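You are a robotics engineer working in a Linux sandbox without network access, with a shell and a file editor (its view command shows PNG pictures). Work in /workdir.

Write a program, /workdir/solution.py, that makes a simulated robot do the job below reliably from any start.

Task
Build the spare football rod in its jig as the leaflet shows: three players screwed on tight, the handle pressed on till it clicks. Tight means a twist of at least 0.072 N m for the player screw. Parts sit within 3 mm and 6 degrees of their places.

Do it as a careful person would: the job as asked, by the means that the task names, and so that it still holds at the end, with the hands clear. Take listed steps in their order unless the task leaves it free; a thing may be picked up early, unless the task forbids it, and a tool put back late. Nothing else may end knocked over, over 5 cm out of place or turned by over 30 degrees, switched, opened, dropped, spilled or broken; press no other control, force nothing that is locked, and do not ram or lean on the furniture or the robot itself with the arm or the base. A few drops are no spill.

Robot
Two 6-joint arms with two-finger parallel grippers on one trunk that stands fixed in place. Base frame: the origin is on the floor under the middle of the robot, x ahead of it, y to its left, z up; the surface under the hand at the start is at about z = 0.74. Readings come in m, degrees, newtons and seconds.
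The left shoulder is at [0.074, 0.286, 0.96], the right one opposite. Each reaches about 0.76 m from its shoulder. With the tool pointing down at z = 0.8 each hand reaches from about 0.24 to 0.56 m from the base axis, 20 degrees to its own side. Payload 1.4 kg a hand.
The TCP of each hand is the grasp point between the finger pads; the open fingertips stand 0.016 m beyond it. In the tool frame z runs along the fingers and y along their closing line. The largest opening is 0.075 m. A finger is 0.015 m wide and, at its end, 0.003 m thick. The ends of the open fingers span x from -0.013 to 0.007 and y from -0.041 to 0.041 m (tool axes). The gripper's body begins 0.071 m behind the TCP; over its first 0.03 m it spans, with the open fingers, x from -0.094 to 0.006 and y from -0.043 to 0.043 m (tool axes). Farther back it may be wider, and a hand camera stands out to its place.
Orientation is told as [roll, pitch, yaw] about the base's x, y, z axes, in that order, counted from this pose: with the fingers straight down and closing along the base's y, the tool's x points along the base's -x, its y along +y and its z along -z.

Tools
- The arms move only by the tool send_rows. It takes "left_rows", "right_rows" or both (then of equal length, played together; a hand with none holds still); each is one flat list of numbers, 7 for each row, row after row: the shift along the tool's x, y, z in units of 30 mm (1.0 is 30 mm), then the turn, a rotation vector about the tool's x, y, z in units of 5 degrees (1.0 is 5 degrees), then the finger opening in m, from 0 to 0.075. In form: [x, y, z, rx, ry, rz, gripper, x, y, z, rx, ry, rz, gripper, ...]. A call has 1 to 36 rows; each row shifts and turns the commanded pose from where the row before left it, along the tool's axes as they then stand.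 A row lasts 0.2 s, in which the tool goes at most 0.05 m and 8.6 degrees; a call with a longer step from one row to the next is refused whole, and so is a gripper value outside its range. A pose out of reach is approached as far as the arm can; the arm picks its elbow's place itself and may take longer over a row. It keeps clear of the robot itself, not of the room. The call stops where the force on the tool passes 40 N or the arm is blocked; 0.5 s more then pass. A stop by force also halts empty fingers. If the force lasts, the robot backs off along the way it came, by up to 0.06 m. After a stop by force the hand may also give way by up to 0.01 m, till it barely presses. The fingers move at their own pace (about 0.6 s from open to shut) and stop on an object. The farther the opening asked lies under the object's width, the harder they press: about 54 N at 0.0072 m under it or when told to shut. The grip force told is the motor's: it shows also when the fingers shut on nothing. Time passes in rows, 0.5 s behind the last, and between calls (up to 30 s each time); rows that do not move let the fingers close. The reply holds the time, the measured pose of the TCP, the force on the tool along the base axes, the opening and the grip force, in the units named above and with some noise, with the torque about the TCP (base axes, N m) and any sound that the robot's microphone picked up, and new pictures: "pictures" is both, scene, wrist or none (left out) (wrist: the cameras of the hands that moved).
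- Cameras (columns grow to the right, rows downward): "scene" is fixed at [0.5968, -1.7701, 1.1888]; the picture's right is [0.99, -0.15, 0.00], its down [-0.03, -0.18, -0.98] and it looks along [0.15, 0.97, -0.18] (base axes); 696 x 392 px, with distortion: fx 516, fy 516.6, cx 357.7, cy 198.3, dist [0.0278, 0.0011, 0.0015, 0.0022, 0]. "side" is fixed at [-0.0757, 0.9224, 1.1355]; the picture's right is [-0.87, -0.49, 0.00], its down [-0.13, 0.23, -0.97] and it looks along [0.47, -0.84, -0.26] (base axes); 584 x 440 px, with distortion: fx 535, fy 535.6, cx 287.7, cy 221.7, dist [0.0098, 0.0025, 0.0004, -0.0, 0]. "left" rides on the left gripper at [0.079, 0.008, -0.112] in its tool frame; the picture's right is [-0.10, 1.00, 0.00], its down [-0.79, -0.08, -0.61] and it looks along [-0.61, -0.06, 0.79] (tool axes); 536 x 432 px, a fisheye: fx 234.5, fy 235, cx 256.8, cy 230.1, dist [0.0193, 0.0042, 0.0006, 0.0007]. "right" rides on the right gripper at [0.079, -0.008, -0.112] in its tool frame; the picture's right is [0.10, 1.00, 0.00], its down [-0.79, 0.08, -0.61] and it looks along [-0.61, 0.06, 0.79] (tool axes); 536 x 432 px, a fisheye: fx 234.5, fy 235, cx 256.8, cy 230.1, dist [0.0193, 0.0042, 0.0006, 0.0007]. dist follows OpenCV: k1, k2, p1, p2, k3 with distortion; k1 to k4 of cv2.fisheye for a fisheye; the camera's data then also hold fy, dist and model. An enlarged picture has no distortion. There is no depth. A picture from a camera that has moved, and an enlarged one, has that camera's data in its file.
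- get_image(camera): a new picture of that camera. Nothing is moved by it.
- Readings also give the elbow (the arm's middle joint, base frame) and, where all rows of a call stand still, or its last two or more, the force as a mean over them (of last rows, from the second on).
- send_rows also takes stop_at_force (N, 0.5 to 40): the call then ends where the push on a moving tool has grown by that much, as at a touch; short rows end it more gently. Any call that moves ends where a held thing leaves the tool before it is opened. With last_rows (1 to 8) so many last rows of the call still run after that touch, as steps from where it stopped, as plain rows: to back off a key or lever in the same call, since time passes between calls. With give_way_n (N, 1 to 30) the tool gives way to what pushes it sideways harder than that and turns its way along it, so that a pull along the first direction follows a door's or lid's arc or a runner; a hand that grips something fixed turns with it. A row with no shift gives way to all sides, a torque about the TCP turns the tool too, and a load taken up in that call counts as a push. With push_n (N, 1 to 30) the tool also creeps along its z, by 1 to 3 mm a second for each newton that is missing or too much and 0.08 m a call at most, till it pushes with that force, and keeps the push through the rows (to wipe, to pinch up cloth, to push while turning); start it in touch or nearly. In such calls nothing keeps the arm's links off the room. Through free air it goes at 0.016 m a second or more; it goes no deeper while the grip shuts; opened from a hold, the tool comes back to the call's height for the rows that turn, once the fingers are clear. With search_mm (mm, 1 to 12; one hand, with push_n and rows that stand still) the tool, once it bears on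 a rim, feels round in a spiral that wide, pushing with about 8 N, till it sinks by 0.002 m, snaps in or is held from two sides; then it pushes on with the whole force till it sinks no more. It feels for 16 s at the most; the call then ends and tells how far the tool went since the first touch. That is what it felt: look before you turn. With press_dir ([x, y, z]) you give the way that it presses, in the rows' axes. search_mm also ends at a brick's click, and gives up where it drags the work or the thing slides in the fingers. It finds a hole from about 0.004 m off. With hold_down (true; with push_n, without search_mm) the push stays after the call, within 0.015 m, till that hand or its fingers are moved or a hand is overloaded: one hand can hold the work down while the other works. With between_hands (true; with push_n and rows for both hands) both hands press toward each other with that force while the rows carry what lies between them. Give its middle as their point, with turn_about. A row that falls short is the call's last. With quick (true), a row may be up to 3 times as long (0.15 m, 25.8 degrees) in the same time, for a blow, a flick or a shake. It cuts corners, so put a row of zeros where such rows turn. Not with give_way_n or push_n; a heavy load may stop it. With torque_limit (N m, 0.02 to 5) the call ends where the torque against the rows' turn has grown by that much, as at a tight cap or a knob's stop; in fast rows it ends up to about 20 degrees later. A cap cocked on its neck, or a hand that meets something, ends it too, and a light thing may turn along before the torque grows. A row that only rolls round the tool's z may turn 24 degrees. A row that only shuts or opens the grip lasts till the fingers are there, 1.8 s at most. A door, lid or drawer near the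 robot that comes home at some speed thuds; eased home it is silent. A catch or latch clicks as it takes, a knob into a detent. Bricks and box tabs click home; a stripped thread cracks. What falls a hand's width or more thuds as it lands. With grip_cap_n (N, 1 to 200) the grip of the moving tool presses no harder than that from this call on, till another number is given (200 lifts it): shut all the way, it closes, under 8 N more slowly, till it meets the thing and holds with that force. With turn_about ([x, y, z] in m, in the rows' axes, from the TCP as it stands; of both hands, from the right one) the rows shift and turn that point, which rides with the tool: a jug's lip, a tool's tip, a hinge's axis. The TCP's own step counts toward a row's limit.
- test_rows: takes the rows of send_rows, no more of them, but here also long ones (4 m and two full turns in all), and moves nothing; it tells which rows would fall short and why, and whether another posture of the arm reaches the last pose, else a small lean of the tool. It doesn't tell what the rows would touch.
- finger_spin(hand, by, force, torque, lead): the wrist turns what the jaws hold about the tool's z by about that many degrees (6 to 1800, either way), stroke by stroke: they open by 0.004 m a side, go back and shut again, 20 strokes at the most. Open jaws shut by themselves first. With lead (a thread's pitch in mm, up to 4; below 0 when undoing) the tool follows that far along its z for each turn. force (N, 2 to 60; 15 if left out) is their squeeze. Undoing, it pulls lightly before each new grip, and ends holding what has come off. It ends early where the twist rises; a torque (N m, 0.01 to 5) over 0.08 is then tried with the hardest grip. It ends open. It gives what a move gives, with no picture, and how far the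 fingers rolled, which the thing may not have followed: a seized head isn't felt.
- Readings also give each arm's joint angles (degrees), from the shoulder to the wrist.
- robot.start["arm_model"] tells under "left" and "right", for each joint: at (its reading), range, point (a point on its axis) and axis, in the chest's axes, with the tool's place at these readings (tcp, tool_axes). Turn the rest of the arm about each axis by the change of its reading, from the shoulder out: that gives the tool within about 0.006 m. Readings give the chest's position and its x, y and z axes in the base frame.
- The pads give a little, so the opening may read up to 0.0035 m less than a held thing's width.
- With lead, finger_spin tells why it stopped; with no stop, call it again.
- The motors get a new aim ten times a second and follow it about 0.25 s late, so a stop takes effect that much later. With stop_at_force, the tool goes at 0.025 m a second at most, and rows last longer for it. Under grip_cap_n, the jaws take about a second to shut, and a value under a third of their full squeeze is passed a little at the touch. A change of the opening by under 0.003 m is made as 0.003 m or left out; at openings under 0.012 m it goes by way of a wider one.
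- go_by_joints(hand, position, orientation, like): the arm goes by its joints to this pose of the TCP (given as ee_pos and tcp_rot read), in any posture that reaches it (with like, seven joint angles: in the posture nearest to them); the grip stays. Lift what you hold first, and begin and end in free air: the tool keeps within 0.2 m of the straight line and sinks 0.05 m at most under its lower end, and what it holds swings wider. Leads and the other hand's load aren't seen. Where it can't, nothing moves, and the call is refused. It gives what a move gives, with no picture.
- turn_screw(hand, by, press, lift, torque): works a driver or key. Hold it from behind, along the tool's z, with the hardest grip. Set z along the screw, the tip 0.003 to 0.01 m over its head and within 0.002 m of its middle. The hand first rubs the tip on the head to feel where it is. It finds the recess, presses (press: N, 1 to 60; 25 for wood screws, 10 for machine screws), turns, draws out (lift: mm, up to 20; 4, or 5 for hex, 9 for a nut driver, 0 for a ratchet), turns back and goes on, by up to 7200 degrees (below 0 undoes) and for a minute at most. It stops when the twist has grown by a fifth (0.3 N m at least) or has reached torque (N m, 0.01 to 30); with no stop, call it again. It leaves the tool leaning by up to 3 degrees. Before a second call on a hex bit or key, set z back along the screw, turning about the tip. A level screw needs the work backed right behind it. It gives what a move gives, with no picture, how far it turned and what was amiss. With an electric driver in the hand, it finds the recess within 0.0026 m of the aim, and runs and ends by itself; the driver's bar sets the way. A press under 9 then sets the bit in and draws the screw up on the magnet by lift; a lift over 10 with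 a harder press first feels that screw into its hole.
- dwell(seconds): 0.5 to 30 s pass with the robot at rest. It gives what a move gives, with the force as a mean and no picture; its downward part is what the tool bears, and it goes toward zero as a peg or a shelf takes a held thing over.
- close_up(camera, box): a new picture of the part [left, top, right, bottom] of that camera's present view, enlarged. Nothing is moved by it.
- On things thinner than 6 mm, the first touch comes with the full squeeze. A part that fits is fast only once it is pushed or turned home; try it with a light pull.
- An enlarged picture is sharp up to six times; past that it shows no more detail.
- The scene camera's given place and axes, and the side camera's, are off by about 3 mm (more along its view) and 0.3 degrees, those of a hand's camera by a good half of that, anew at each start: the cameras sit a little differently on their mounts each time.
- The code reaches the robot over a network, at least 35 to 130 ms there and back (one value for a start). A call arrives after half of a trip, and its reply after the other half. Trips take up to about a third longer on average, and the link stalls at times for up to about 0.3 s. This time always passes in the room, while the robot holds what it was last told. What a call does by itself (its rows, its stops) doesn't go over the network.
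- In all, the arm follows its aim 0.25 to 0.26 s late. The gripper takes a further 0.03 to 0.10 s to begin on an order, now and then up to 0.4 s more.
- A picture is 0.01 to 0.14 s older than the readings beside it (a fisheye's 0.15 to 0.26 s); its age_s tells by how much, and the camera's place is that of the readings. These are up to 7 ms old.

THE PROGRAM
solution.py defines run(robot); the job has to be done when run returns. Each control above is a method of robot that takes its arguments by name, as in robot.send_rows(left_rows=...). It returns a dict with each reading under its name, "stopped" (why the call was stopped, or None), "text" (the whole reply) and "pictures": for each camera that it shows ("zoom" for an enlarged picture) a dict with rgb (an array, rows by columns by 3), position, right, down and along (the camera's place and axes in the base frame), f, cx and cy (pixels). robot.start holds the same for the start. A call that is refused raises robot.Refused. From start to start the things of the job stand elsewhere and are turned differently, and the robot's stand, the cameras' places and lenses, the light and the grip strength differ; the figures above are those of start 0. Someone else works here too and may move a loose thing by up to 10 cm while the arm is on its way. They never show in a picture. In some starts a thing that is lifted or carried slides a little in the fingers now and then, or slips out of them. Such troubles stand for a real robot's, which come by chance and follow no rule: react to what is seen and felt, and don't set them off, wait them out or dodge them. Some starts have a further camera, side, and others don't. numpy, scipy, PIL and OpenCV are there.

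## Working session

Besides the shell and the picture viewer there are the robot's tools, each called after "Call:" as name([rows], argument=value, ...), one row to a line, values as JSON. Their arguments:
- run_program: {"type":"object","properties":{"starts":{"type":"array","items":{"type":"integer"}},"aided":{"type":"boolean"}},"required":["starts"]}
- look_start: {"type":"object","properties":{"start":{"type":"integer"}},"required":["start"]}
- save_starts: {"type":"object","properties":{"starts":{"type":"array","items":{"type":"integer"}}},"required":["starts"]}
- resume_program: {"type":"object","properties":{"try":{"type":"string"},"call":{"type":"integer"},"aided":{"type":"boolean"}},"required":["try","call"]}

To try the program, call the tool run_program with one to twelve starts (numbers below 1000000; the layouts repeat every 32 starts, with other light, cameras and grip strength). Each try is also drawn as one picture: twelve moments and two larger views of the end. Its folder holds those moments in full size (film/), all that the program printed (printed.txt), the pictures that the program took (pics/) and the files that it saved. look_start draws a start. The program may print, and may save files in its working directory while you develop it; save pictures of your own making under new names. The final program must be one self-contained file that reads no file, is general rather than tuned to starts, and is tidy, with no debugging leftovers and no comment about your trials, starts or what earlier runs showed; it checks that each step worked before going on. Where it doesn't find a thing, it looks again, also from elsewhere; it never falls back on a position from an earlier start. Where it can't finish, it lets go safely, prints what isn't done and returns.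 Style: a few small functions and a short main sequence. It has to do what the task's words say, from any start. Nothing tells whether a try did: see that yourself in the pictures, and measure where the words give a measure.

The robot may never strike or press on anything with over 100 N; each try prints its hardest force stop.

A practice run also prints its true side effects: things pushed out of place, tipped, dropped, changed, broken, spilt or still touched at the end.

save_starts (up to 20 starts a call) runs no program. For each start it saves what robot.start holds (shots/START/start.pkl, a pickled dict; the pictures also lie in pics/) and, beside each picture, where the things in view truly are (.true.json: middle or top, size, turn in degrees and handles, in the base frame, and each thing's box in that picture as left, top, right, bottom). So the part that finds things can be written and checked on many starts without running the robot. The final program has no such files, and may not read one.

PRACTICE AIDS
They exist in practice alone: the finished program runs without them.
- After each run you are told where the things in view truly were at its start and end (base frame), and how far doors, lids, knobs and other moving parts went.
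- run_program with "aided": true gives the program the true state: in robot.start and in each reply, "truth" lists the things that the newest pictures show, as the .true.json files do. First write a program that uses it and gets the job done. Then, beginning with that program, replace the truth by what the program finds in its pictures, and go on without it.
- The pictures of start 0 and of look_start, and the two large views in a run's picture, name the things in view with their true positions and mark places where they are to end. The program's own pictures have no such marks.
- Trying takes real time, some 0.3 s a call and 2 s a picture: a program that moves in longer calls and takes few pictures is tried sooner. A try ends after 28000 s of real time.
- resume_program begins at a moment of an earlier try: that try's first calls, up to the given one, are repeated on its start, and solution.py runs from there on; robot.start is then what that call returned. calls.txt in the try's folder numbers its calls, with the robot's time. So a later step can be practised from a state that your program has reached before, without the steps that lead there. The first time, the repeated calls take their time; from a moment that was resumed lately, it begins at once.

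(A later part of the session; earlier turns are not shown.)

```bash
cd /workdir; cat src/e*.py src/f*.py
```

```text
# ---------------------------------------------------------------- the bench and the ways over it

ABOVE, LEFT, RIGHT, NEARSIDE = (0, -15), (-70, 20), (70, 20), (0, 25)


class Thing:
    def __init__(self, shape, T):
        self.shape, self.T, self.placed, self.troubles, self.shunned = shape, T, False, 0, []

    def __iter__(self):
        return iter((self.shape, self.T))

    def boxes(self):
        return [apply(self.T, list(itertools.product(*solid.T))) for solid in self.shape.solids]

    def skin(self):
        return np.vstack([grid(*solid, 0.012) for solid in self.shape.solids])


class Relief:
    """How high things stand over each mm of the table, with three widths of margin."""
    CORNER, SIZE = np.array([-0.45, -0.85]), np.array([900, 1700])

    def __init__(self, things):
        top = np.full(self.SIZE, TABLE - 1.5 * MM, np.float32)
        for box in sorted((box for thing in things for box in thing.boxes()), key=lambda box: box[:, 2].max()):
            cv2.fillConvexPoly(top, cv2.convexHull(self.cell(box)[:, ::-1].astype(np.int32)), box[:, 2].max())
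        self.tight, self.easy, self.wide = (cv2.dilate(top, np.ones((n, n), np.uint8)) for n in (2, 7, 25))
        self.wide += 6 * MM

    def cell(self, points):
        return np.clip((points[..., :2] - self.CORNER) / MM + 0.5, 0, self.SIZE - 1).astype(int)

    def room(self, heights, points):
        """How far each set of points stays above the things."""
        cell = self.cell(points)
        return (points[..., 2] - heights[cell[..., 0], cell[..., 1]]).min(-1)

    def admits(self, arm, q, opening, heights, load=None, margin=0):
        """Whether the arm is in reach and clear at each of these readings; the fingertips and their load keep over `heights`."""
        fine = arm.reaches(q)
        tool, chain = arm.at(q[fine]), frames(q[fine] + arm.error[OFFSET])
        opening, margin = (np.broadcast_to(value, fine.shape)[fine] for value in (opening, margin))
        over_shanks = self.easy if heights is self.tight else self.wide
        parts = [(over, finger(side, opening[:, None, None], part)) for over, part in ((heights, BLADE), (over_shanks, SHANK)) for side in (1, -1)]
        parts += [(self.wide, WRIST)] + ([] if load is None else [(heights, load)])
        room = [self.room(over, apply(tool, part)) for over, part in parts]
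        room += [self.room(self.wide, apply(link, part) + arm.error[BASE]) for link, part in zip(chain[2:], (FOREARM, WRIST_MOTOR))]
        fine[fine] = np.min(room, 0) > margin
        return fine


class Bench:
    """The two arms and all that is known to be on the table."""

    def __init__(self, robot):
        self.arms = [Arm(robot, 'left'), Arm(robot, 'right')]
        self.things, self.doubtful, self.done, self.busy, self.surveys = [], [], set(), None, 0
        self.sides, self.rng = [ABOVE, RIGHT, LEFT, NEARSIDE], np.random.default_rng(0)
        self.jig, self.unseen = self.add(JIG, np.eye(4)), self.add(UNSEEN, shift(z=TABLE))

    def add(self, shape, T):
        self.things.append(Thing(shape, T))
        return self.things[-1]

    def all(self, shape):
        return [thing for thing in self.things if thing.shape is shape]

    def loose(self, shape):
        return [thing for thing in self.all(shape) if not thing.placed]

    def lacks(self, shape):
        return len(self.all(shape)) < (3 if shape in (BACK, FRONT, SCREW) else 1)

    def but(self, *skip):
        return [thing for thing in self.things if thing not in skip]

    def travel(self, arm, *goals):
        """Takes the arm to the first of these readings to which there is a clear way; the other arm makes room."""
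        for other in self.arms:
            if other is not arm and not other.parked:
                self.park(other)
        self.route(arm, goals)
        arm.parked = False

    def park(self, arm):
        self.route(arm, [np.array([55 * arm.side, 0, 105, 75, 0, 0.0])])
        arm.parked = True

    def route(self, arm, goals):
        relief, up = Relief(self.but(arm.held)), np.array([0, -1, 0, 0.5, 0, 0])
        load = apply(arm.hold, arm.held.skin()) if arm.held else None
        for _, goal, size in itertools.product(range(3), goals, (0, 2, 4, 7, 11, 16, 24, 34)):
            detours = size * (up + 0.45 * self.rng.normal(size=(24, 2, 6)) * (np.arange(24) > 0)[:, None, None])
            for detour in detours[:1 if size == 0 else None]:
                corners = [arm.q, *(detour + [arm.q, goal]), goal]
                way = np.vstack([np.linspace(a, b, int(np.abs((b - a) / STRIDE).max()) + 2)[1:] for a, b in zip(corners, corners[1:])])
                out = np.minimum(*(apart(forward(way), forward(q))[0] for q in (arm.q, goal)))
                middle, margin = out > 0.02, np.clip(0.4 * (out - 0.03), 0, 0.022)
                if (relief.admits(arm, way[middle], arm.width, relief.wide, load, margin[middle]).all()
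                        and relief.admits(arm, way[:-1][~middle[:-1]][1:], arm.width, relief.tight, load).all()):
                    with contextlib.suppress(OutOfReach):
                        return arm.follow(np.vstack([way[1:-1:2], goal]))
                    break
        raise Trouble('no clear way was found')

    def fix(self, arm, view):
        return arm.fix(view, self.but(self.jig, self.unseen))

    def look_at(self, point, distance, radius, side=ABOVE, arms=None):
        """An enlarged view round a point, from as near as an arm gets to that `side`: the hand's yaw and tilt."""
        relief, best = Relief(self.things), []
        for farther, arm in itertools.product((0, 0.05, 0.11), arms or self.arms):
            bearing = np.degrees(np.arctan2(*(point - arm.error[BASE])[1::-1]))
            yaw, tilt = (a.ravel() for a in np.meshgrid(np.arange(-90, 91, 15.0), np.arange(-20, 51, 5.0)))
            hands = hand_at(np.zeros(3), bearing + yaw, tilt)
            sight = apply(hands, CAMERA + np.linspace(0, distance + farther, 60)[:, None] * unit((-0.27, 0, 1)))
            hands, sight = pose(p=point - sight[:, -1]) @ hands, sight + point - sight[:, -1:]
            q = arm.joints(hands)
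            cost = np.abs(tilt - side[1]) + 0.15 * np.abs(yaw - side[0]) + 8 * arm.parked + 500 * farther
            for heights in (relief.tight, relief.easy, relief.wide - 6 * MM):
                cost += np.clip(-3000 * relief.room(heights, np.where(sight[..., 2:] > point[2] + 0.018, sight, sight[:, :1])), 0, 25)
            cost += 1000 * ~(relief.admits(arm, q, arm.width, relief.wide) & (spare(q) > 4))
            best.append((cost.min(), q[np.argsort(cost)[:min(8, np.sum(cost < 1000))]], arm))
        cost, q, arm = min(best, key=lambda b: b[0])
        if cost > 1000:
            raise Trouble('no arm can look there')
        self.travel(arm, *q)
        view = arm.look(round_about(point, radius))
        self.fix(arm, view)
        return view


# ---------------------------------------------------------------- finding things

def find_jig(arm, view):
    """Matches a plan of the board, light wood with dark nests, for each likely error of the camera's axes."""
    step, eye = 3 * MM, view.eye
    corner = np.array([-0.105, -0.25])
    x, y = np.meshgrid(np.arange(corner[0], 0.065, step), np.arange(corner[1], 0.305, step), indexing='ij')
    board = np.full(x.shape, 0.4, np.float32)
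    for (low, high), shade in [(JIG.solids[-2], 1)] + [(solid, 0) for solid in JIG.dark]:
        board[(x > low[0] - MM) & (x < high[0] + MM) & (y > low[1] - MM) & (y < high[1] + MM)] = shade
    board -= cv2.GaussianBlur(board, (0, 0), 8)
    best = []
    for angles in itertools.product((-5, -2.5, 0, 2.5, 5), (-5, -2.5, 0, 2.5, 5), (-8, -4, 0, 4, 8)):
        view.eye = pose(Rotation.from_euler('xyz', angles, degrees=True).as_matrix() @ eye[:3, :3], eye[:3, 3])
        points, colour, seen = view.plan(corner - (0.15, 0.25), (0.2, 0.55), BOARD + 4 * MM, step)
        wood = np.log(np.maximum(colour[..., 0] - 0.5 * colour[..., 2], 0) + 20)
        wood = (wood - cv2.GaussianBlur(wood * seen, (0, 0), 8) / (cv2.GaussianBlur(seen * np.float32(1), (0, 0), 8) + 1e-3)) * seen
        match = cv2.matchTemplate(wood.astype(np.float32), board, cv2.TM_CCOEFF_NORMED)
        off = np.linalg.norm(points[:match.shape[0], :match.shape[1], :2] - corner, axis=-1)
        match[off > 0.07 + 3 * arm.unsure[0, 0] ** 0.5] = -1
        place = points[np.unravel_index(match.argmax(), match.shape)][:2] - corner
        best.append((match.max(), eye @ inv(view.eye) @ shift(*place)))
    view.eye = eye
    return any(arm.fix(view, guess=guess, unsure=doubt(4, 1.5)) for _, guess in sorted(best, key=lambda b: -b[0])[:3])


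def ramp(value, low, high):
    return np.clip((value - low) / (high - low), 0, 1)


def marks(view):
    """How blue, wooden, orange, red and rough each pixel is."""
    size = max(1.0, view.lens['f'] * -view.eye[2, 2] / (view.eye[2, 3] - TABLE) / 1900)
    log = np.log(cv2.GaussianBlur(view.rgb, (0, 0), 0.8 * size ** 0.5) + 12)
    warm, green, light = log[..., 0] - log[..., 2], log[..., 1] - (log[..., 0] + log[..., 2]) / 2, log.mean(-1)
    grey = (np.abs(warm) < 0.2) & (np.abs(green) < 0.1) & (light > np.median(light) - 0.4)
    warm, green, light = (value - np.median(value[grey]) for value in (warm, green, light))
    rough = cv2.GaussianBlur(np.abs(light - cv2.GaussianBlur(light, (0, 0), 2 * size ** 0.5)), (0, 0), 1.5 * size)
    rough = ramp(rough - 2 * np.median(rough), 0.01 / size, 0.055 / size)
    red = ramp(-green, 0.15, 0.3)
    return dict(blue=ramp(-warm, 0.3, 0.55), wood=ramp(warm, 0.07, 0.16) * (1 - red), orange=ramp(warm, 0.45, 0.65) * (1 - red),
                red=red, rough=cv2.morphologyEx(rough, cv2.MORPH_CLOSE, np.ones((int(4 * size) | 1,) * 2)))


def lying(height, pitch=0):
    return shift(z=TABLE + height * MM) @ turn(Y, pitch)


# For each kind: how it lies on the table, the heights at which it is sought, and the patches
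# (mark, from x, to x, half width, weight) of its look from above; later patches are painted over earlier ones.
HALF_LOOK = [('blue', -85, 30, 24, -0.7), ('blue', -22, 17, 15, 1), ('blue', -61, -37, 8, 1)]
LOOKS = {
    BACK: (lying(14), (11,), HALF_LOOK),
    FRONT: (lying(0), (11,), HALF_LOOK),
    HANDLE: (lying(15.5), (16,), [('orange', -62, 62, 27, -0.7), ('orange', -50, 50, 15, 1)]),
    SCREWDRIVER: (lying(15), (18,), [('red', -60, 65, 24, -0.3), ('red', -48, -26, 15, 1), ('red', 34, 54, 10, 1), ('rough', 62, 150, 3, 1)]),
    SCREW_BLOCK: (lying(20), (20,), [('wood', -30, 30, 60, -0.4), ('wood', -20, 20, 50, 1), ('rough', -23, 23, 53, 3), ('rough', -17, 17, 47, 0)]),
    TOOL_BLOCK: (lying(70), (0, 70), [('wood', -62, 62, 45, -0.7), ('wood', -52, 52, 35, 1), ('red', -40, 52, 30, 1)]),
    RESTING_ROD: (lying(22), (22,), [('rough', -345, 285, 14, -0.5), ('rough', -330, 270, 8, 1), ('red', -285, -275, 8, 20)]),
    LEAFLET: (lying(0), (2,), [('rough', -14, 0, 210, -0.5), ('rough', -2, 3, 210, 1)]),
    SCREW: (shift(x=-15 * MM) @ lying(4.8, 4.35), (3.5,), [('rough', *patch) for patch in (
        (-21, 22, 11, -0.8), (-21, 22, 8, -0.5), (-21, 22, 6.5, -0.3), (-18, 19, 5, 0), (-29, -19, 5, -1), (20, 30, 5, -1),
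        (-15, 16, 3.5, 1), (-15.5, -10, 5.5, 1))]),
}
ROUGHLY = {BACK: doubt((3, 3, 1.5), (1, 1, 5)), FRONT: doubt((3, 3, 1.5), (1, 1, 5)), HANDLE: doubt((3, 3, 1.5), (10, 1, 5)),
           SCREW: doubt((1, 1.2, 0.1), (0.1, 0.1, 6), shift(x=-15 * MM))}


def plan_of(views, mark, low, high, heights, step, hidden, floor=TABLE):
    """The mean of a mark over the views, as seen from above; what the `hidden` things cover is left out."""
    x, y = np.meshgrid(np.arange(low[0], high[0], step), np.arange(low[1], high[1], step), indexing='ij')
    total, weight = np.zeros(x.shape), np.full(x.shape, 0.01)
    for view in views:
        view.marks = view.marks or marks(view)
        bare = view.without(hidden, floor)
        pixels = [view.project(np.stack([x, y, np.full(x.shape, floor + z * MM)], -1)) for z in heights]
        seen = np.all([bare.sees(p) for p in pixels], 0) / ((x - view.eye[0, 3]) ** 2 + (y - view.eye[1, 3]) ** 2 + 0.01) ** 2
        total += seen * np.min([sample(view.marks[mark], p) for p in pixels], 0)
        weight += seen
    near, far = (BOARD_NEAR, BOARD_FAR) if floor == BOARD else (NEAR, FAR + 0.1 * X[:2])
    return (total / weight * (x > near[0]) * (x < far[0]) * (y > near[1]) * (y < far[1])).astype(np.float32)


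def spot(views, shape, low, high, hidden=(), headings=range(0, 360, 8), step=1.5 * MM, count=1, floor=TABLE):
    """The likeliest places of a thing that lies on the floor between two corners, with their scores (1 is a full match)."""
    origin, heights, patches = LOOKS[shape]
    corners = np.array([(x, y, 0) for _, a, b, w, _ in patches for x in (a, b) for y in (w, -w)]) * MM
    reach = np.ceil(np.abs(apply(turn(Z, list(headings)), corners)).max((0, 1))[:2] / step).astype(int)
    plans = {mark: plan_of(views, mark, low - reach * step, high + reach * step, heights, step, hidden, floor) for mark in {p[0] for p in patches}}
    cells = np.stack(np.meshgrid(*(np.arange(-n, n + 1) * step / MM for n in reach), indexing='ij'), -1)
    best = way = -1.0
    for angle in headings:
        x, y = np.moveaxis(cells @ turn(Z, angle)[:2, :2], -1, 0)
        paint = {mark: np.zeros(x.shape, np.float32) for mark in plans}
        for mark, a, b, w, weight in patches:
            paint[mark] += (weight - paint[mark]) * np.clip(0.5 + np.minimum(np.minimum(x - a, b - x), w - np.abs(y)) * MM / step, 0, 1)
        score = sum(cv2.matchTemplate(plans[mark], paint[mark], cv2.TM_CCORR) for mark in plans) / sum(p[p > 0].sum() for p in paint.values())
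        way, best = np.where(score > best, angle, way), np.maximum(score, best)
    found = []
    for _ in range(count):
        cell = np.unravel_index(best.argmax(), best.shape)
        place = shift(*(low + np.array(cell) * step), floor - TABLE) @ turn(Z, way[cell])
        found.append((best[cell], place @ origin))
        cv2.fillConvexPoly(best, cv2.convexHull(((apply(place, corners)[:, 1::-1] - low[::-1]) / step).astype(np.int32)), -1)
    return found


def calibrate(bench):
    """Finds the jig, and lets each arm learn its errors from several views of it."""
    left, right = bench.arms
    if not find_jig(left, left.look()):
        raise Trouble('the jig was not found')
    right.error[BASE] = left.error[BASE] + np.subtract(SHOULDERS['right'], SHOULDERS['left'])
    right.unsure[BASE, BASE] = left.unsure[BASE, BASE] + np.eye(3) * 0.006 ** 2
    find_jig(right, right.look())
    for arm in bench.arms:
        arm.find_fingers()
        for y, side in ((0.19, ABOVE), (0.05, RIGHT), (0.15, LEFT), (0.1, ABOVE)):
            bench.look_at(np.array([-0.02, arm.side * y, BOARD]), 0.22, 0.12, side, [arm])
        arm.find_fingers()


def refine(bench, view, thing, unsure):
    """Fits a thing's outline near where it is thought to be; says whether it is there."""
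    T, share, _ = fit(view, thing.shape, thing.T, unsure, bench.but(thing, bench.unseen))
    note('refine', view, thing, T, share)
    if share > 0.5:
        thing.T = T
    return share > 0.5


def shows_bore(bench, view, handle, T):
    """Whether the end that a handle at T turns to x has the bore, which is shaded unevenly; None if that end does not show."""
    face = apply(T, 50 * MM * X + np.arange(1, 10)[:, None, None] * MM * turn(X, np.arange(0, 360, 10.0))[:, :3, 1])
    pixels = view.project(face)
    if unit(view.eye[:3, 3] - face[0, 0]) @ T[:3, 0] > 0.3 and view.without(bench.but(handle, bench.unseen)).sees(pixels).all():
        light = np.log(sample(cv2.GaussianBlur(view.rgb, (0, 0), 1), pixels).mean(-1) + 12)
        note('bore', np.ptp(np.percentile(light, (8, 92))))
        return bool(np.ptp(np.percentile(light, (8, 92))) > 0.3)


def find_bore(bench, handle):
    """Looks at an end of the handle to learn which way round it lies; if neither shows, the way to the rod will tell."""
    for side, way in itertools.product((ABOVE, LEFT, RIGHT, NEARSIDE), (0, 180)):
        with contextlib.suppress(Trouble):
            view = bench.look_at(apply(handle.T @ turn(Z, way), 0.09 * X), 0.17, 0.07, side)
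            found = refine(bench, view, handle, doubt((3, 3, 1.5), (10, 1, 3)))
            bore = shows_bore(bench, view, handle, handle.T @ turn(Z, way)) if found else None
            if bore is not None:
                handle.T = handle.T @ turn(Z, way + 180 * (not bore))
                return


def find_near(bench, view, thing, radius, turned=180, others=()):
    """Seeks a thing within the radius of where it was, on the table or on the board; gives its score, or 0 if it is not there."""
    place, small, hidden = thing.T @ inv(LOOKS[thing.shape][0]), thing.shape is SCREW, bench.but(thing, bench.unseen) + list(others)
    floors = [(TABLE, NEAR - 0.01, FAR), (BOARD, BOARD_NEAR, BOARD_FAR)][::-1 if place[2, 3] > 0.02 else 1]
    for floor, low, high in floors[:1 if radius < 0.05 else 2]:
        low, high = np.maximum(place[:2, 3] - radius, low), np.minimum(place[:2, 3] + radius, high)
        headings = heading(place) + np.arange(-turned, turned + 1, 4 if small else 8)
        if (high > low + 2 * MM).all():
            (score, T), = spot([view], thing.shape, low, high, hidden, headings, (0.5 if small else 1.5) * MM, 1, floor)
            note('near', view, thing, T, score)
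            if score > (0.5 if turned > 90 else 0.4):
                thing.T = T @ turn(Z, 180 * (thing.shape is HANDLE and T[:3, 0] @ thing.T[:3, 0] < 0))
                return score * (refine(bench, view, thing, ROUGHLY[thing.shape]) or small)
    return 0


def find_halves(bench, views):
    """A front has a light stripe where a back is blue."""
    for score, T in spot(views, BACK, NEAR, FAR, bench.things, count=6):
        stripe = apply(T, -16 * MM * X)[:2]
        front = plan_of(views, 'blue', stripe - 2 * MM, stripe + 3 * MM, (13,), MM, ()).mean() < 0.75
        shape, T = (FRONT, T @ shift(z=-14 * MM)) if front else (BACK, T)
        if score > 0.45 and bench.lacks(shape):
            bench.add(shape, T)


def find_fixture(bench, views, shape, places, unsure):
    """Of some likely places of a thing, takes the one where most of its outline shows in the three best views."""
    found = []
    for _, T in places:
        best = sorted(views, key=lambda view: len(outline(view, shape, T, bench.things)[0]))[-3:]
        fits = [fit(view, shape, T, unsure, bench.things)[:2] for view in best]
        found.append((np.mean([share for _, share in fits]), max(fits[::-1], key=lambda f: f[1])[0]))
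    share, T = max(found, key=lambda f: f[0])
    note('block', place_text(T), share)
    if share > (0.6 if shape is RESTING_ROD else 0.75) - 0.1 * bench.surveys:
        return bench.add(shape, T)


def find_rod(bench, views):
    """Finds the rod in its rest, and the leaflet behind it."""
    places = spot(views, RESTING_ROD, np.array([0.05, -0.15]), np.array([0.25, 0.25]), bench.things, np.arange(75, 105, 0.5), count=4)
    rod = find_fixture(bench, views, RESTING_ROD, places, doubt((10, 10, 1), (0.5, 0.5, 1.5)))
    if rod and bench.lacks(LEAFLET):
        (_, T), = spot(views, LEAFLET, np.array([rod.T[0, 3] + 0.025, -0.2]), np.array([0.3, 0.16]), bench.things, range(-16, 17))
        bench.add(LEAFLET, T)


def find_block(bench, views, shape):
    places = [place for headings in ((0,), (90,), range(0, 180, 3)) for place in spot(views, shape, NEAR, FAR, bench.things, headings, count=3)]
    find_fixture(bench, views, shape, places, doubt((10, 10, 1), (0.5, 0.5, 5)))


def find_screws(bench, views):
    """Looks closely at each place that may hold a screw, and keeps the likeliest; one that gave trouble counts for less."""
    wanted, found = 3 - len(bench.all(SCREW)), []
    for rough, T in spot(views, SCREW, NEAR, FAR, bench.things, step=MM, count=8):
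        screw = Thing(SCREW, T)
        if rough > 0.25 and sum(score > 0.7 for score, _ in found) < wanted:
            with contextlib.suppress(Trouble):
                view = bench.look_at(apply(T, 15 * MM * X), 0.2, 0.055)
                score = find_near(bench, view, screw, 0.02, others=[other for _, other in found])
                found += [(score - 0.3 * any(apart(screw.T, place)[0] < 0.03 for place in bench.doubtful), screw)] if score else []
    bench.things += [screw for _, screw in sorted(found, key=lambda f: -f[0])[:wanted]]


def find_on_board(bench):
    """Looks the jig's board over for parts that have fallen on it."""
    for y in NESTS:
        view = bench.look_at(np.array([-0.02, y, BOARD]), 0.25, 0.12, bench.sides[0])
        for shape in filter(bench.lacks, (BACK, FRONT, HANDLE, SCREW)):
            thing = Thing(shape, shift(-0.02, y, BOARD - TABLE) @ LOOKS[shape][0])
            if find_near(bench, view, thing, 0.11):
                bench.things.append(thing)


def survey(bench):
    """Looks the table over, each time from another side, and adds what it shows beyond the things that are known."""
    tiles = ((-.16, -.55), (.02, -.58), (.06, -.45), (-.16, -.35), (-.02, -.33), (.15, -.35), (.15, -.15), (-.16, -.15),
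             (-.16, .05), (.15, .05), (.15, .25), (-.16, .25), (-.16, .42), (.06, .42))
    views = [bench.look_at(np.array([x, y, TABLE]), 0.3, 0.125, bench.sides[0]) for x, y in tiles]
    bench.sides, bench.surveys = bench.sides[1:] + bench.sides[:1], bench.surveys + 1
    bench.things = bench.but(bench.unseen)
    if bench.lacks(RESTING_ROD) and bench.lacks(ROD):
        find_rod(bench, views)
    find_halves(bench, views)
    for shape in filter(bench.lacks, (HANDLE, SCREWDRIVER)):
        (score, T), = spot(views, shape, NEAR, FAR, bench.things, range(0, 360, 3))
        if score > 0.5:
            bench.add(shape, T)
    for shape in filter(bench.lacks, (TOOL_BLOCK, SCREW_BLOCK)):
        find_block(bench, views, shape)
    if any(map(bench.lacks, (LEAFLET, TOOL_BLOCK, SCREW_BLOCK))):
        bench.things.append(bench.unseen)
        raise Trouble("the leaflet or a tool's block was not found")
    find_screws(bench, views)
```

```bash
cd /workdir; cat src/g*.py
```

```text
# ---------------------------------------------------------------- taking things and putting them down

HOVER, PUSH = 40 * MM, 35 * MM
ALONG_SCREW = turn(Y, 90) @ turn(Z, 180) @ shift(x=4 * MM, z=-10 * MM)


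class Grips:
    """Ways to hold a thing: the tool's `poses` in the thing's frame, the same once the jaws have `shut`, the `widths`
    between the pads, the `openings` on the way in and what each `costs`. Only the `fine` ones serve to build with;
    by then the tool sits on the thing as `used` tells."""

    def __init__(self, shape, *families, used=None):
        low, high = np.swapaxes(shape.solids, 0, 1) + [[[-MM]], [[MM]]]
        rows = [row for row in itertools.chain(*families)
                for points in [apply(row[0], np.vstack([finger(side, row[3], BLADE) for side in (1, -1)]))[:, None]]
                if not ((points > low) & (points < high)).all(-1).any()]
        self.poses, self.shut, self.widths, self.openings, self.costs, self.fine = map(np.array, zip(*rows))
        self.used = self.poses if used is None else np.broadcast_to(used, self.poses.shape)


def flat_grips(x, low, width, yaws, skews, tilts, leans, fine):
    """Grips across a thing at x that keep the fingertips over the height `low`."""
    for yaw, skew, tilt, lean, gap in itertools.product(yaws, skews, tilts, leans, (16, 8)):
        sine, cosine = np.abs(np.sin(np.radians([skew, tilt, lean]))), np.cos(np.radians(skew))
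        opening = (width + gap + 16 * sine[0]) / cosine + 12 * sine[2]
        tip = np.array([x, 0, low + 6 * sine[1] + opening / 2 * sine[2]]) * MM
        cost = abs(tilt - tilts[0]) / 10 + abs(lean) / 3 + abs(skew) / 5 + (gap < 10) * 2 + (not fine) * 2 + (width < 6) * 2
        yield hand_at(tip, yaw + skew, tilt, lean), hand_at(tip, yaw, tilt, lean), width * MM, min(opening, 75) * MM, cost, fine


def half_grips(shape, low, tips, *more):
    tilts, skews = (5, -20, -10, 0, 10, 15, 20, 25, 30, 35, 40, 45), (0, 15, -15, 30, -30)
    return Grips(shape, flat_grips(-17, tips, 30, (0, 180), (0,), tilts, (0,), True),
                 flat_grips(-16, low + 2, 30, (0, 180), skews, tilts, (0, 10, -10), False),
                 flat_grips(-50, low + 1.5, 15.7, (0, 180), skews, tilts, (0, 10, -10), False),
                 *(flat_grips(*family, (90, -90), (0,), tilts, (0,), False) for family in more))


def rod_grips():
    for tilt, lean, depth in itertools.product((0, -10, 10, 20), range(-50, 51, 5), (8, 6.5, 5)):
        T = hand_at(-36 * MM * X, 180, tilt, lean) @ shift(z=depth * MM)
        yield T, T, 16 * MM, 24 * MM, abs(lean) / 15 + abs(tilt) / 10 - depth / 2 + 4, True


def handle_grips():
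    tilts = (0, -10, 10, 20, 30)
    return Grips(HANDLE, *(flat_grips(x, -9, 31, (180,), (0,), (20, 15, 25, 10), (0,), True) for x in (18, 8)),
                 *(flat_grips(x, -9, 31, (0, 180), (0, 15, -15), tilts, (0,), False) for x in (0, -25, 25)))


def screw_grips():
    """To build with, a screw is held by its head, with its tip toward the camera and the hand leaning away from it."""
    flat = inv(lying(4.8, 4.35)) @ shift(z=TABLE)
    for tilt, gap in itertools.product((-22, -27, -16, -10, -5), (12, 7)):
        T = flat @ hand_at(2 * MM * X, 180, tilt) @ shift(x=6 * MM)
        yield T, T, 9 * MM, (9 + gap) * MM, abs(tilt + 22) / 4 + (gap < 10) * 2, True
    tilts, across, leans = (0, -20, -10, 10, 20, 30, 35, 40, 45, 50), ((0, 180), (0, 15, -15, 30, -30, 45, -45)), (0, 10, -10)
    for x, width, yaws, skews, leans in ((5, 9, *across, leans), (13, 5, *across, leans + (20, -20)), (24, 5, *across, leans),
                                         (15.5, 31, (90, -90), (0, 15, -15), (0,))):
        for T, _, *rest in flat_grips(x, 0, width, yaws, skews, tilts, leans, False):
            T = flat @ pose(p=(1.6 + 9.7 * T[2, 0]) * MM * unit(T[:3, 0] * (1, 1, 0))) @ T
            yield (T, T, *rest)


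GRIPS = {BACK: half_grips(BACK, -14, -6, (22, -6, 28)), FRONT: half_grips(FRONT, 0, 5, (-2.5, 11, 39)),
         RESTING_ROD: Grips(RESTING_ROD, rod_grips()), SCREW: Grips(SCREW, screw_grips(), used=ALONG_SCREW), HANDLE: handle_grips()}
GRIPS[ROD] = GRIPS[RESTING_ROD]


def strain(arm, relief, tools, openings):
    """What it costs an arm to come down to each of these poses; infinite where it cannot."""
    q, above = arm.joints(tools), arm.joints(pose(p=HOVER * upward(tools)) @ tools)
    openings = np.broadcast_to(openings, tools.shape[:-2])
    cost = np.maximum(12 - np.minimum(spare(q), spare(above)), 0) / 2
    fine = (cost < 4.5) & arm.reaches(above)
    fine[fine] = relief.admits(arm, q[fine], openings[fine], relief.tight)
    cost[fine] += 5 * ~relief.admits(arm, q[fine], openings[fine], relief.easy)
    return np.where(fine, cost, np.inf)


def free_places(thing, relief):
    """Places on the table, at any heading, where the thing would lie well clear of all else."""
    x, y, yaw = np.meshgrid(np.arange(NEAR[0] + 0.03, 0.1, 0.025), np.arange(NEAR[1] + 0.1, FAR[1] - 0.08, 0.03), np.arange(0, 360, 30.0))
    places = (shift(x, y) @ turn(Z, yaw) @ LOOKS[thing.shape][0]).reshape(-1, 4, 4)
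    points = apply(places, thing.skin()[::5]) * (1, 1, 0) + (TABLE + 7 * MM) * Z
    clear = np.all([relief.room(relief.wide, points + step) > 0 for step in round_about(0, 0.008)], 0)
    return places[clear & (points[..., 0].min(-1) > NEAR[0] + 0.012)]


def plan(bench, thing, goals, later=()):
    """Chooses a thing's next move: to one of its goals, or else to a place on the table from which it can be taken
    to one. `later` are things that will be in the way by then. Gives the cost, arm, grip, place and whether it is a goal."""
    grips, now, then = GRIPS[thing.shape], Relief(bench.but(thing)), Relief(bench.but(thing) + list(later))
    arms, fine = bench.arms, np.flatnonzero(grips.fine)
    costs = grips.costs + 2 * thing.troubles * bench.rng.random(len(grips.costs))
    failed = sum(12 * (apart(thing.T @ grips.poses, tool)[1] < 18) for tool in thing.shunned)
    take = np.array([strain(arm, now, thing.T @ grips.poses, grips.openings) + costs + failed for arm in arms])
    give = np.full(take.shape + (len(goals),), np.inf)
    for k, arm in enumerate(arms):
        give[k, fine] = strain(arm, then, goals @ grips.used[fine, None], grips.openings[fine, None])
    direct = take[..., None] + give + (np.inf if later else 0)
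    k, n, goal = np.unravel_index(direct.argmin(), direct.shape)
    best = direct.min(), arms[k], n, goals[goal], True
    if best[0] > 12 and thing.shape not in (ROD, RESTING_ROD):
        places = free_places(thing, then)
        way = 10 * (apart(places, thing.T)[0] + apart(places, goals[0])[0])
        places, way = places[np.argsort(way)[:900]], np.sort(way)[:900]
        legs = []
        for leg in (take, give.min(-1) + costs):
            pairs = [(k, n) for k in (0, 1) for n in np.argsort(leg[k])[:8] if np.isfinite(leg[k, n])]
            legs.append((pairs, np.array([strain(arms[k], then, places @ grips.shut[n], grips.openings[n]) + leg[k, n] for k, n in pairs])))
        (pairs, first), (_, second) = legs
        if len(first) and len(second):
            total = first + second.min(0) + way + 4
            pair, place = np.unravel_index(total.argmin(), total.shape)
            if total.min() < best[0]:
                best = total.min(), arms[pairs[pair][0]], pairs[pair][1], places[place], False
    return best


def handiest(bench, shape, goals):
    """The loose thing of a kind that lies in the way at its goal, or else is the easiest to bring there.
    One that gave much trouble on the table is sought afresh."""
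    doubtful = [thing for thing in bench.loose(shape) if thing.troubles > 2 and (shape is SCREW or thing.T[2, 3] < -0.02)]
    bench.things, bench.doubtful = bench.but(*doubtful), bench.doubtful + [thing.T for thing in doubtful]
    for look in (survey, find_on_board):
        if not bench.loose(shape):
            look(bench)
    if not bench.loose(shape):
        raise Trouble('the part was not found')
    away = {thing: apart(thing.T, goals[0])[0] for thing in bench.loose(shape)}
    return min(away, key=lambda thing: (away[thing] > 0.045, plan(bench, thing, goals)[0] + 10 * away[thing] + 3 * thing.troubles))


def is_there(bench, view, thing, radius, turned=180):
    """Finds a thing at or near its old place; one that lies on the jig may lie aslant."""
    if thing.shape in (ROD, RESTING_ROD):
        return refine(bench, view, thing, doubt((2, 2, 0.5), (0.2, 0.1, 0.2)))
    doubts = [doubt((3, 3, 1.5), (1, 1, 3))] + [doubt((6, 10, 4), (6, 4, 6))] * bool(thing.T[2, 3] > -0.01)
    near = thing.shape is not SCREW and any(refine(bench, view, thing, unsure) for unsure in doubts)
    return near or find_near(bench, view, thing, radius, turned)


def seek(bench, thing):
    """Looks where a thing lies now: at its old place, and round it from other sides."""
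    before = thing.T
    for radius, side in ((0.02, ABOVE), (0.11, ABOVE), (0.11, RIGHT), (0.11, LEFT), (0.11, NEARSIDE)):
        middle = apply(thing.T, thing.skin().mean(0))
        view = bench.look_at(middle, 0.2 + radius, (0.05 if thing.shape is SCREW else 0.1) + radius / 2, side)
        if is_there(bench, view, thing, radius):
            if apart(before, thing.T)[0] > 0.02:
                thing.shunned = []
            for block in bench.all(SCREW_BLOCK) + bench.all(TOOL_BLOCK):
                if apart(block.T, thing.T)[0] < 0.15:
                    refine(bench, view, block, doubt((4, 4, 0.5), (0.2, 0.2, 0.5)))
            return find_bore(bench, thing) if thing.shape is HANDLE else None
    bench.things.remove(thing)
    raise Trouble('it is not where it was')


def around(thing):
    return np.vstack(thing.boxes())


def check_hold(bench, arm, view, unsure):
    """Sees how the held thing sits in the hand."""
    if not any(refine(bench, view, arm.held, unsure * size ** 2) for size in (1, 4)):
        raise Trouble('it does not sit right in the hand')
    arm.hold = inv(arm.tool) @ arm.held.T


def sliding(arm):
    """How a thing may slide and turn between the pads."""
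    return doubt((1.5, 0.5, 1.5), (1, 3, 1), shift(z=-0.01) @ arm.hold)


def reach_for(bench, arm, thing, n):
    """Brings the open fingers round a thing, for its nth grip, looking twice on the way."""
    grips, small = GRIPS[thing.shape], thing.shape is SCREW
    grip, up, planned = grips.poses[n], upward(thing.T @ grips.poses[n]), thing.T
    bench.travel(arm, arm.joints(pose(p=HOVER * up) @ thing.T @ grip))
    arm.wide = grips.openings[n]
    arm.grip(arm.wide)
    for lift in (16 * MM, 0):
        view = arm.look(around(thing), 20)
        hidden = small and view.without(bench.but(thing)).sees(view.project(around(thing))).mean() < 0.7
        if hidden or not is_there(bench, view, thing, 0.012, 24):
            if not hidden and thing.shape not in (ROD, RESTING_ROD):
                raise Trouble('it is not where it was')
            bench.fix(arm, view)
        if np.greater(apart(planned, thing.T), (0.013, 15)).any():
            thing.shunned = []
            raise Trouble('it has moved')
        arm.land(pose(p=lift * up) @ thing.T @ grip, (3 if lift else 1.3) * MM, small and not lift)
    note('grip', arm, thing, grip)
    if apart(arm.tool, thing.T @ grip)[0] > 7 * MM:
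        raise Trouble('the hand does not get down to it')


def take(bench, arm, thing, n):
    """Shuts the hand on a thing that lies there, with its nth grip."""
    grips = GRIPS[thing.shape]
    grip, (under, over) = grips.poses[n], (3.7, 2) if grips.fine[n] else (6.5, 12)
    thing.shunned.append(thing.T @ grip)
    reach_for(bench, arm, thing, n)
    if thing.shape is SCREW:
        thing.T = shift(z=apply(arm.tool, TIP * Z)[2] - apply(thing.T @ grip, TIP * Z)[2]) @ thing.T
    off = untwist(inv(thing.T @ grip) @ arm.tool) * (1, 0, 1, 0, 1, 0)
    arm.grip(0)
    note('width', arm.width)
    if not max(grips.widths[n] - under * MM, 2.2 * MM) < arm.width < grips.widths[n] + over * MM:
        raise Trouble('the fingers did not shut on it')
    arm.held, arm.hold, thing.shunned = thing, inv(grips.shut[n] @ twist(off)), []
    arm.carry()


def lift(bench, arm):
    """Lifts the held thing off the table, drawing it out first if something stands over it."""
    relief, skin = Relief(bench.but(arm.held)), apply(arm.held.T, arm.held.skin())
    steps = np.vstack([np.zeros(3)] + [size * turn(Z, np.arange(0, 360, 45))[:, :3, 0] for size in (0.005, 0.01, 0.02)])
    aside = steps[np.argmax(relief.room(relief.easy, skin + steps[:, None] + 8 * MM * Z) > 0)]
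    if aside.any():
        arm.glide(pose(p=aside + MM * Z) @ arm.tool, step=0.003)
    arm.rise(HOVER * Z)


def let_go(arm, place=None):
    """Opens the hand and takes it clear; what it held then lies at `place`."""
    if place is not None:
        arm.held.T = place
    arm.held = None
    arm.send([arm.aim] * 3, arm.wide, load=np.zeros((2, 3)))
    if arm.tool[2, 3] < 0.045:
        arm.rise(HOVER * upward(arm.tool), step=0.006)


def lay(bench, arm, place):
    """Lays the held thing on the table."""
    bench.travel(arm, arm.joints(shift(z=HOVER) @ place @ inv(arm.hold)))
    arm.glide(shift(z=-1.5 * MM) @ place @ inv(arm.hold), step=0.004)
    let_go(arm, place)


def ways_out(bench, thing, relief):
    """The clear ways over the table that take a thing to where grips get at it, and what each costs."""
    skin, grips = apply(thing.T, thing.skin()), GRIPS[thing.shape]
    for way in turn(Z, heading(thing.T) + np.arange(0, 360, 22.5))[:, :3, 0]:
        gains = []
        for length in np.arange(1, 9) * PUSH / 2:
            if relief.room(relief.tight, skin + length * way + 4 * MM * Z) < 0 or np.sum(gains) > 12:
                break
            tools = pose(p=length * way) @ thing.T @ grips.poses[::3]
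            gains.append(np.log(1 + sum(np.isfinite(strain(arm, relief, tools, grips.openings[::3])).sum() for arm in bench.arms)))
        if np.any(gains):
            yield way, np.min(3 * np.arange(len(gains)) - 3 * np.array(gains) + 99 * np.equal(gains, 0)) + 6 * abs(way @ thing.T[:3, 0])


def plan_push(bench, thing):
    """Chooses how the shut fingers can push a thing, with as steep a face as may be: the arm, its first pose and the way."""
    relief, crowded, skin = Relief(bench.but(thing)), Relief(bench.things), apply(thing.T, thing.skin())
    yaw, tilt, lean = (a.ravel() for a in np.meshgrid(np.arange(0, 360, 15.0), np.arange(-25, 51, 7.5), np.arange(-55, 56, 5.0)))
    middle, best, hands = skin.mean(0), [(np.inf,)], hand_at(np.zeros(3), yaw, tilt, lean)
    blade = apply(hands, np.vstack([finger(side, 0, BLADE) for side in (1, -1)]))
    height = blade[..., 2] - blade[..., 2].min(1, keepdims=True)
    for way, price in ways_out(bench, thing, relief):
        foot, brow = (np.where(height < top, blade @ way, -1).max(1) for top in (2.5 * MM, 12 * MM))
        rear = ((skin - middle) @ way)[np.abs((skin - middle) @ np.cross(Z, way)) < 0.012].min()
        starts = pose(p=middle * (1, 1, 0) + np.outer(rear - brow - 3 * MM, way) + np.outer(TABLE - blade[..., 2].min(1), Z)) @ hands
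        for arm in bench.arms:
            cost = strain(arm, crowded, starts, 0) + price + (brow - foot) / MM + (np.abs(tilt) + np.abs(lean)) / 20
            for part in (0.3, 0.6, 1.2):
                cost[cost < np.inf] += strain(arm, relief, pose(p=part * PUSH * way) @ starts[cost < np.inf], 0) / 3
            best.append((cost.min() + 3 * bench.rng.random(), arm, starts[cost.argmin()], way))
    cost, *push = min(best, key=lambda b: b[0])
    if np.isinf(cost):
        raise Trouble('no hand gets at it')
    return push


def push_out(bench, thing):
    """Pushes a thing that no grip gets at out into the open."""
    arm, start, way = plan_push(bench, thing)
    note('PUSH OUT', arm.hand, place_text(thing.T), place_text(start @ inv(pose(DOWN))), way)
    arm.wide, before = 0, thing.T
    arm.grip(0)
    bench.travel(arm, arm.joints(pose(p=HOVER * upward(start)) @ start))
    is_there(bench, arm.look(around(thing), 20), thing, 0.012, 24)
    start = pose(p=np.subtract(*apply(np.array([thing.T, before]), [thing.skin().mean(0)])[:, 0]) * (1, 1, 0)) @ start
    arm.land(pose(p=16 * MM * upward(start)) @ start, 3 * MM)
    arm.land(start, 3 * MM, touch=True)
    arm.glide(pose(p=1.25 * PUSH * way - 4 * MM * Z) @ start, step=0.003)
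    thing.T, thing.shunned = pose(p=0.7 * PUSH * way) @ thing.T, []
    let_go(arm)


def move(bench, thing, goals, later=()):
    """Takes a thing up. If the hand can then bring it to one of its goals, gives that arm and goal; else lays it handier."""
    seek(bench, thing)
    cost, arm, n, place, direct = plan(bench, thing, goals, later)
    if np.isinf(cost):
        return push_out(bench, thing)
    note('plan', arm, thing, n, place, direct, cost)
    take(bench, arm, thing, n)
    lift(bench, arm)
    return (arm, place) if direct else lay(bench, arm, place)


def fetch(bench, shape, goals):
    """Brings a loose thing of a kind into a hand that can take it to one of its goals; gives that arm and goal."""
    thing = bench.busy = handiest(bench, shape, goals)
    for _ in range(5):
        taken = move(bench, thing, goals)
        if taken:
            return taken
    raise Trouble('it could not be taken')


def put_aside(bench, arm):
    """Lays the held thing on a free place, as flat and as low as the hand's hold on it allows."""
    thing, relief, ways = arm.held, Relief(bench.but(arm.held)), []
    places = free_places(thing, relief)
    places = places[np.argsort(apart(places, thing.T)[0])[:1500]]
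    for pitch, gap in ((0, 0), (0, 5), (20, 3), (40, 3), (60, 3), (-20, 3), (0, 12)):
        tilted = places @ turn(Y, pitch)
        tilted = shift(z=TABLE + gap * MM - apply(tilted[0], thing.skin())[:, 2].min()) @ tilted
        cost = strain(arm, relief, tilted @ inv(arm.hold), arm.wide) + 20 * apart(places, thing.T)[0] + bench.rng.random(len(places))
        ways.append((cost.min() + abs(pitch) / 3 + gap, tilted[cost.argmin()], places[cost.argmin()]))
    cost, tilted, place = min(ways, key=lambda way: way[0])
    if np.isinf(cost):
        raise Trouble('no place was found to lay it down')
    lay(bench, arm, tilted)
    thing.T = place


def free_hands(bench):
    """Lays down what a hand still holds, and takes the hands clear."""
    for arm in bench.arms:
        thing = arm.held
        if thing and arm.width < 2 * MM:
            let_go(arm, shift(*thing.T[:2, 3]) @ turn(Z, heading(thing.T)) @ LOOKS.get(thing.shape, [np.eye(4)])[0])
        elif thing and thing.shape is ROD:
            lay(bench, arm, bench.all(ROD_REST)[0].T)
        elif thing:
            if thing.T[2, 3] < 0.05:
                lift(bench, arm)
            put_aside(bench, arm)
        elif not arm.parked:
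            let_go(arm)
```

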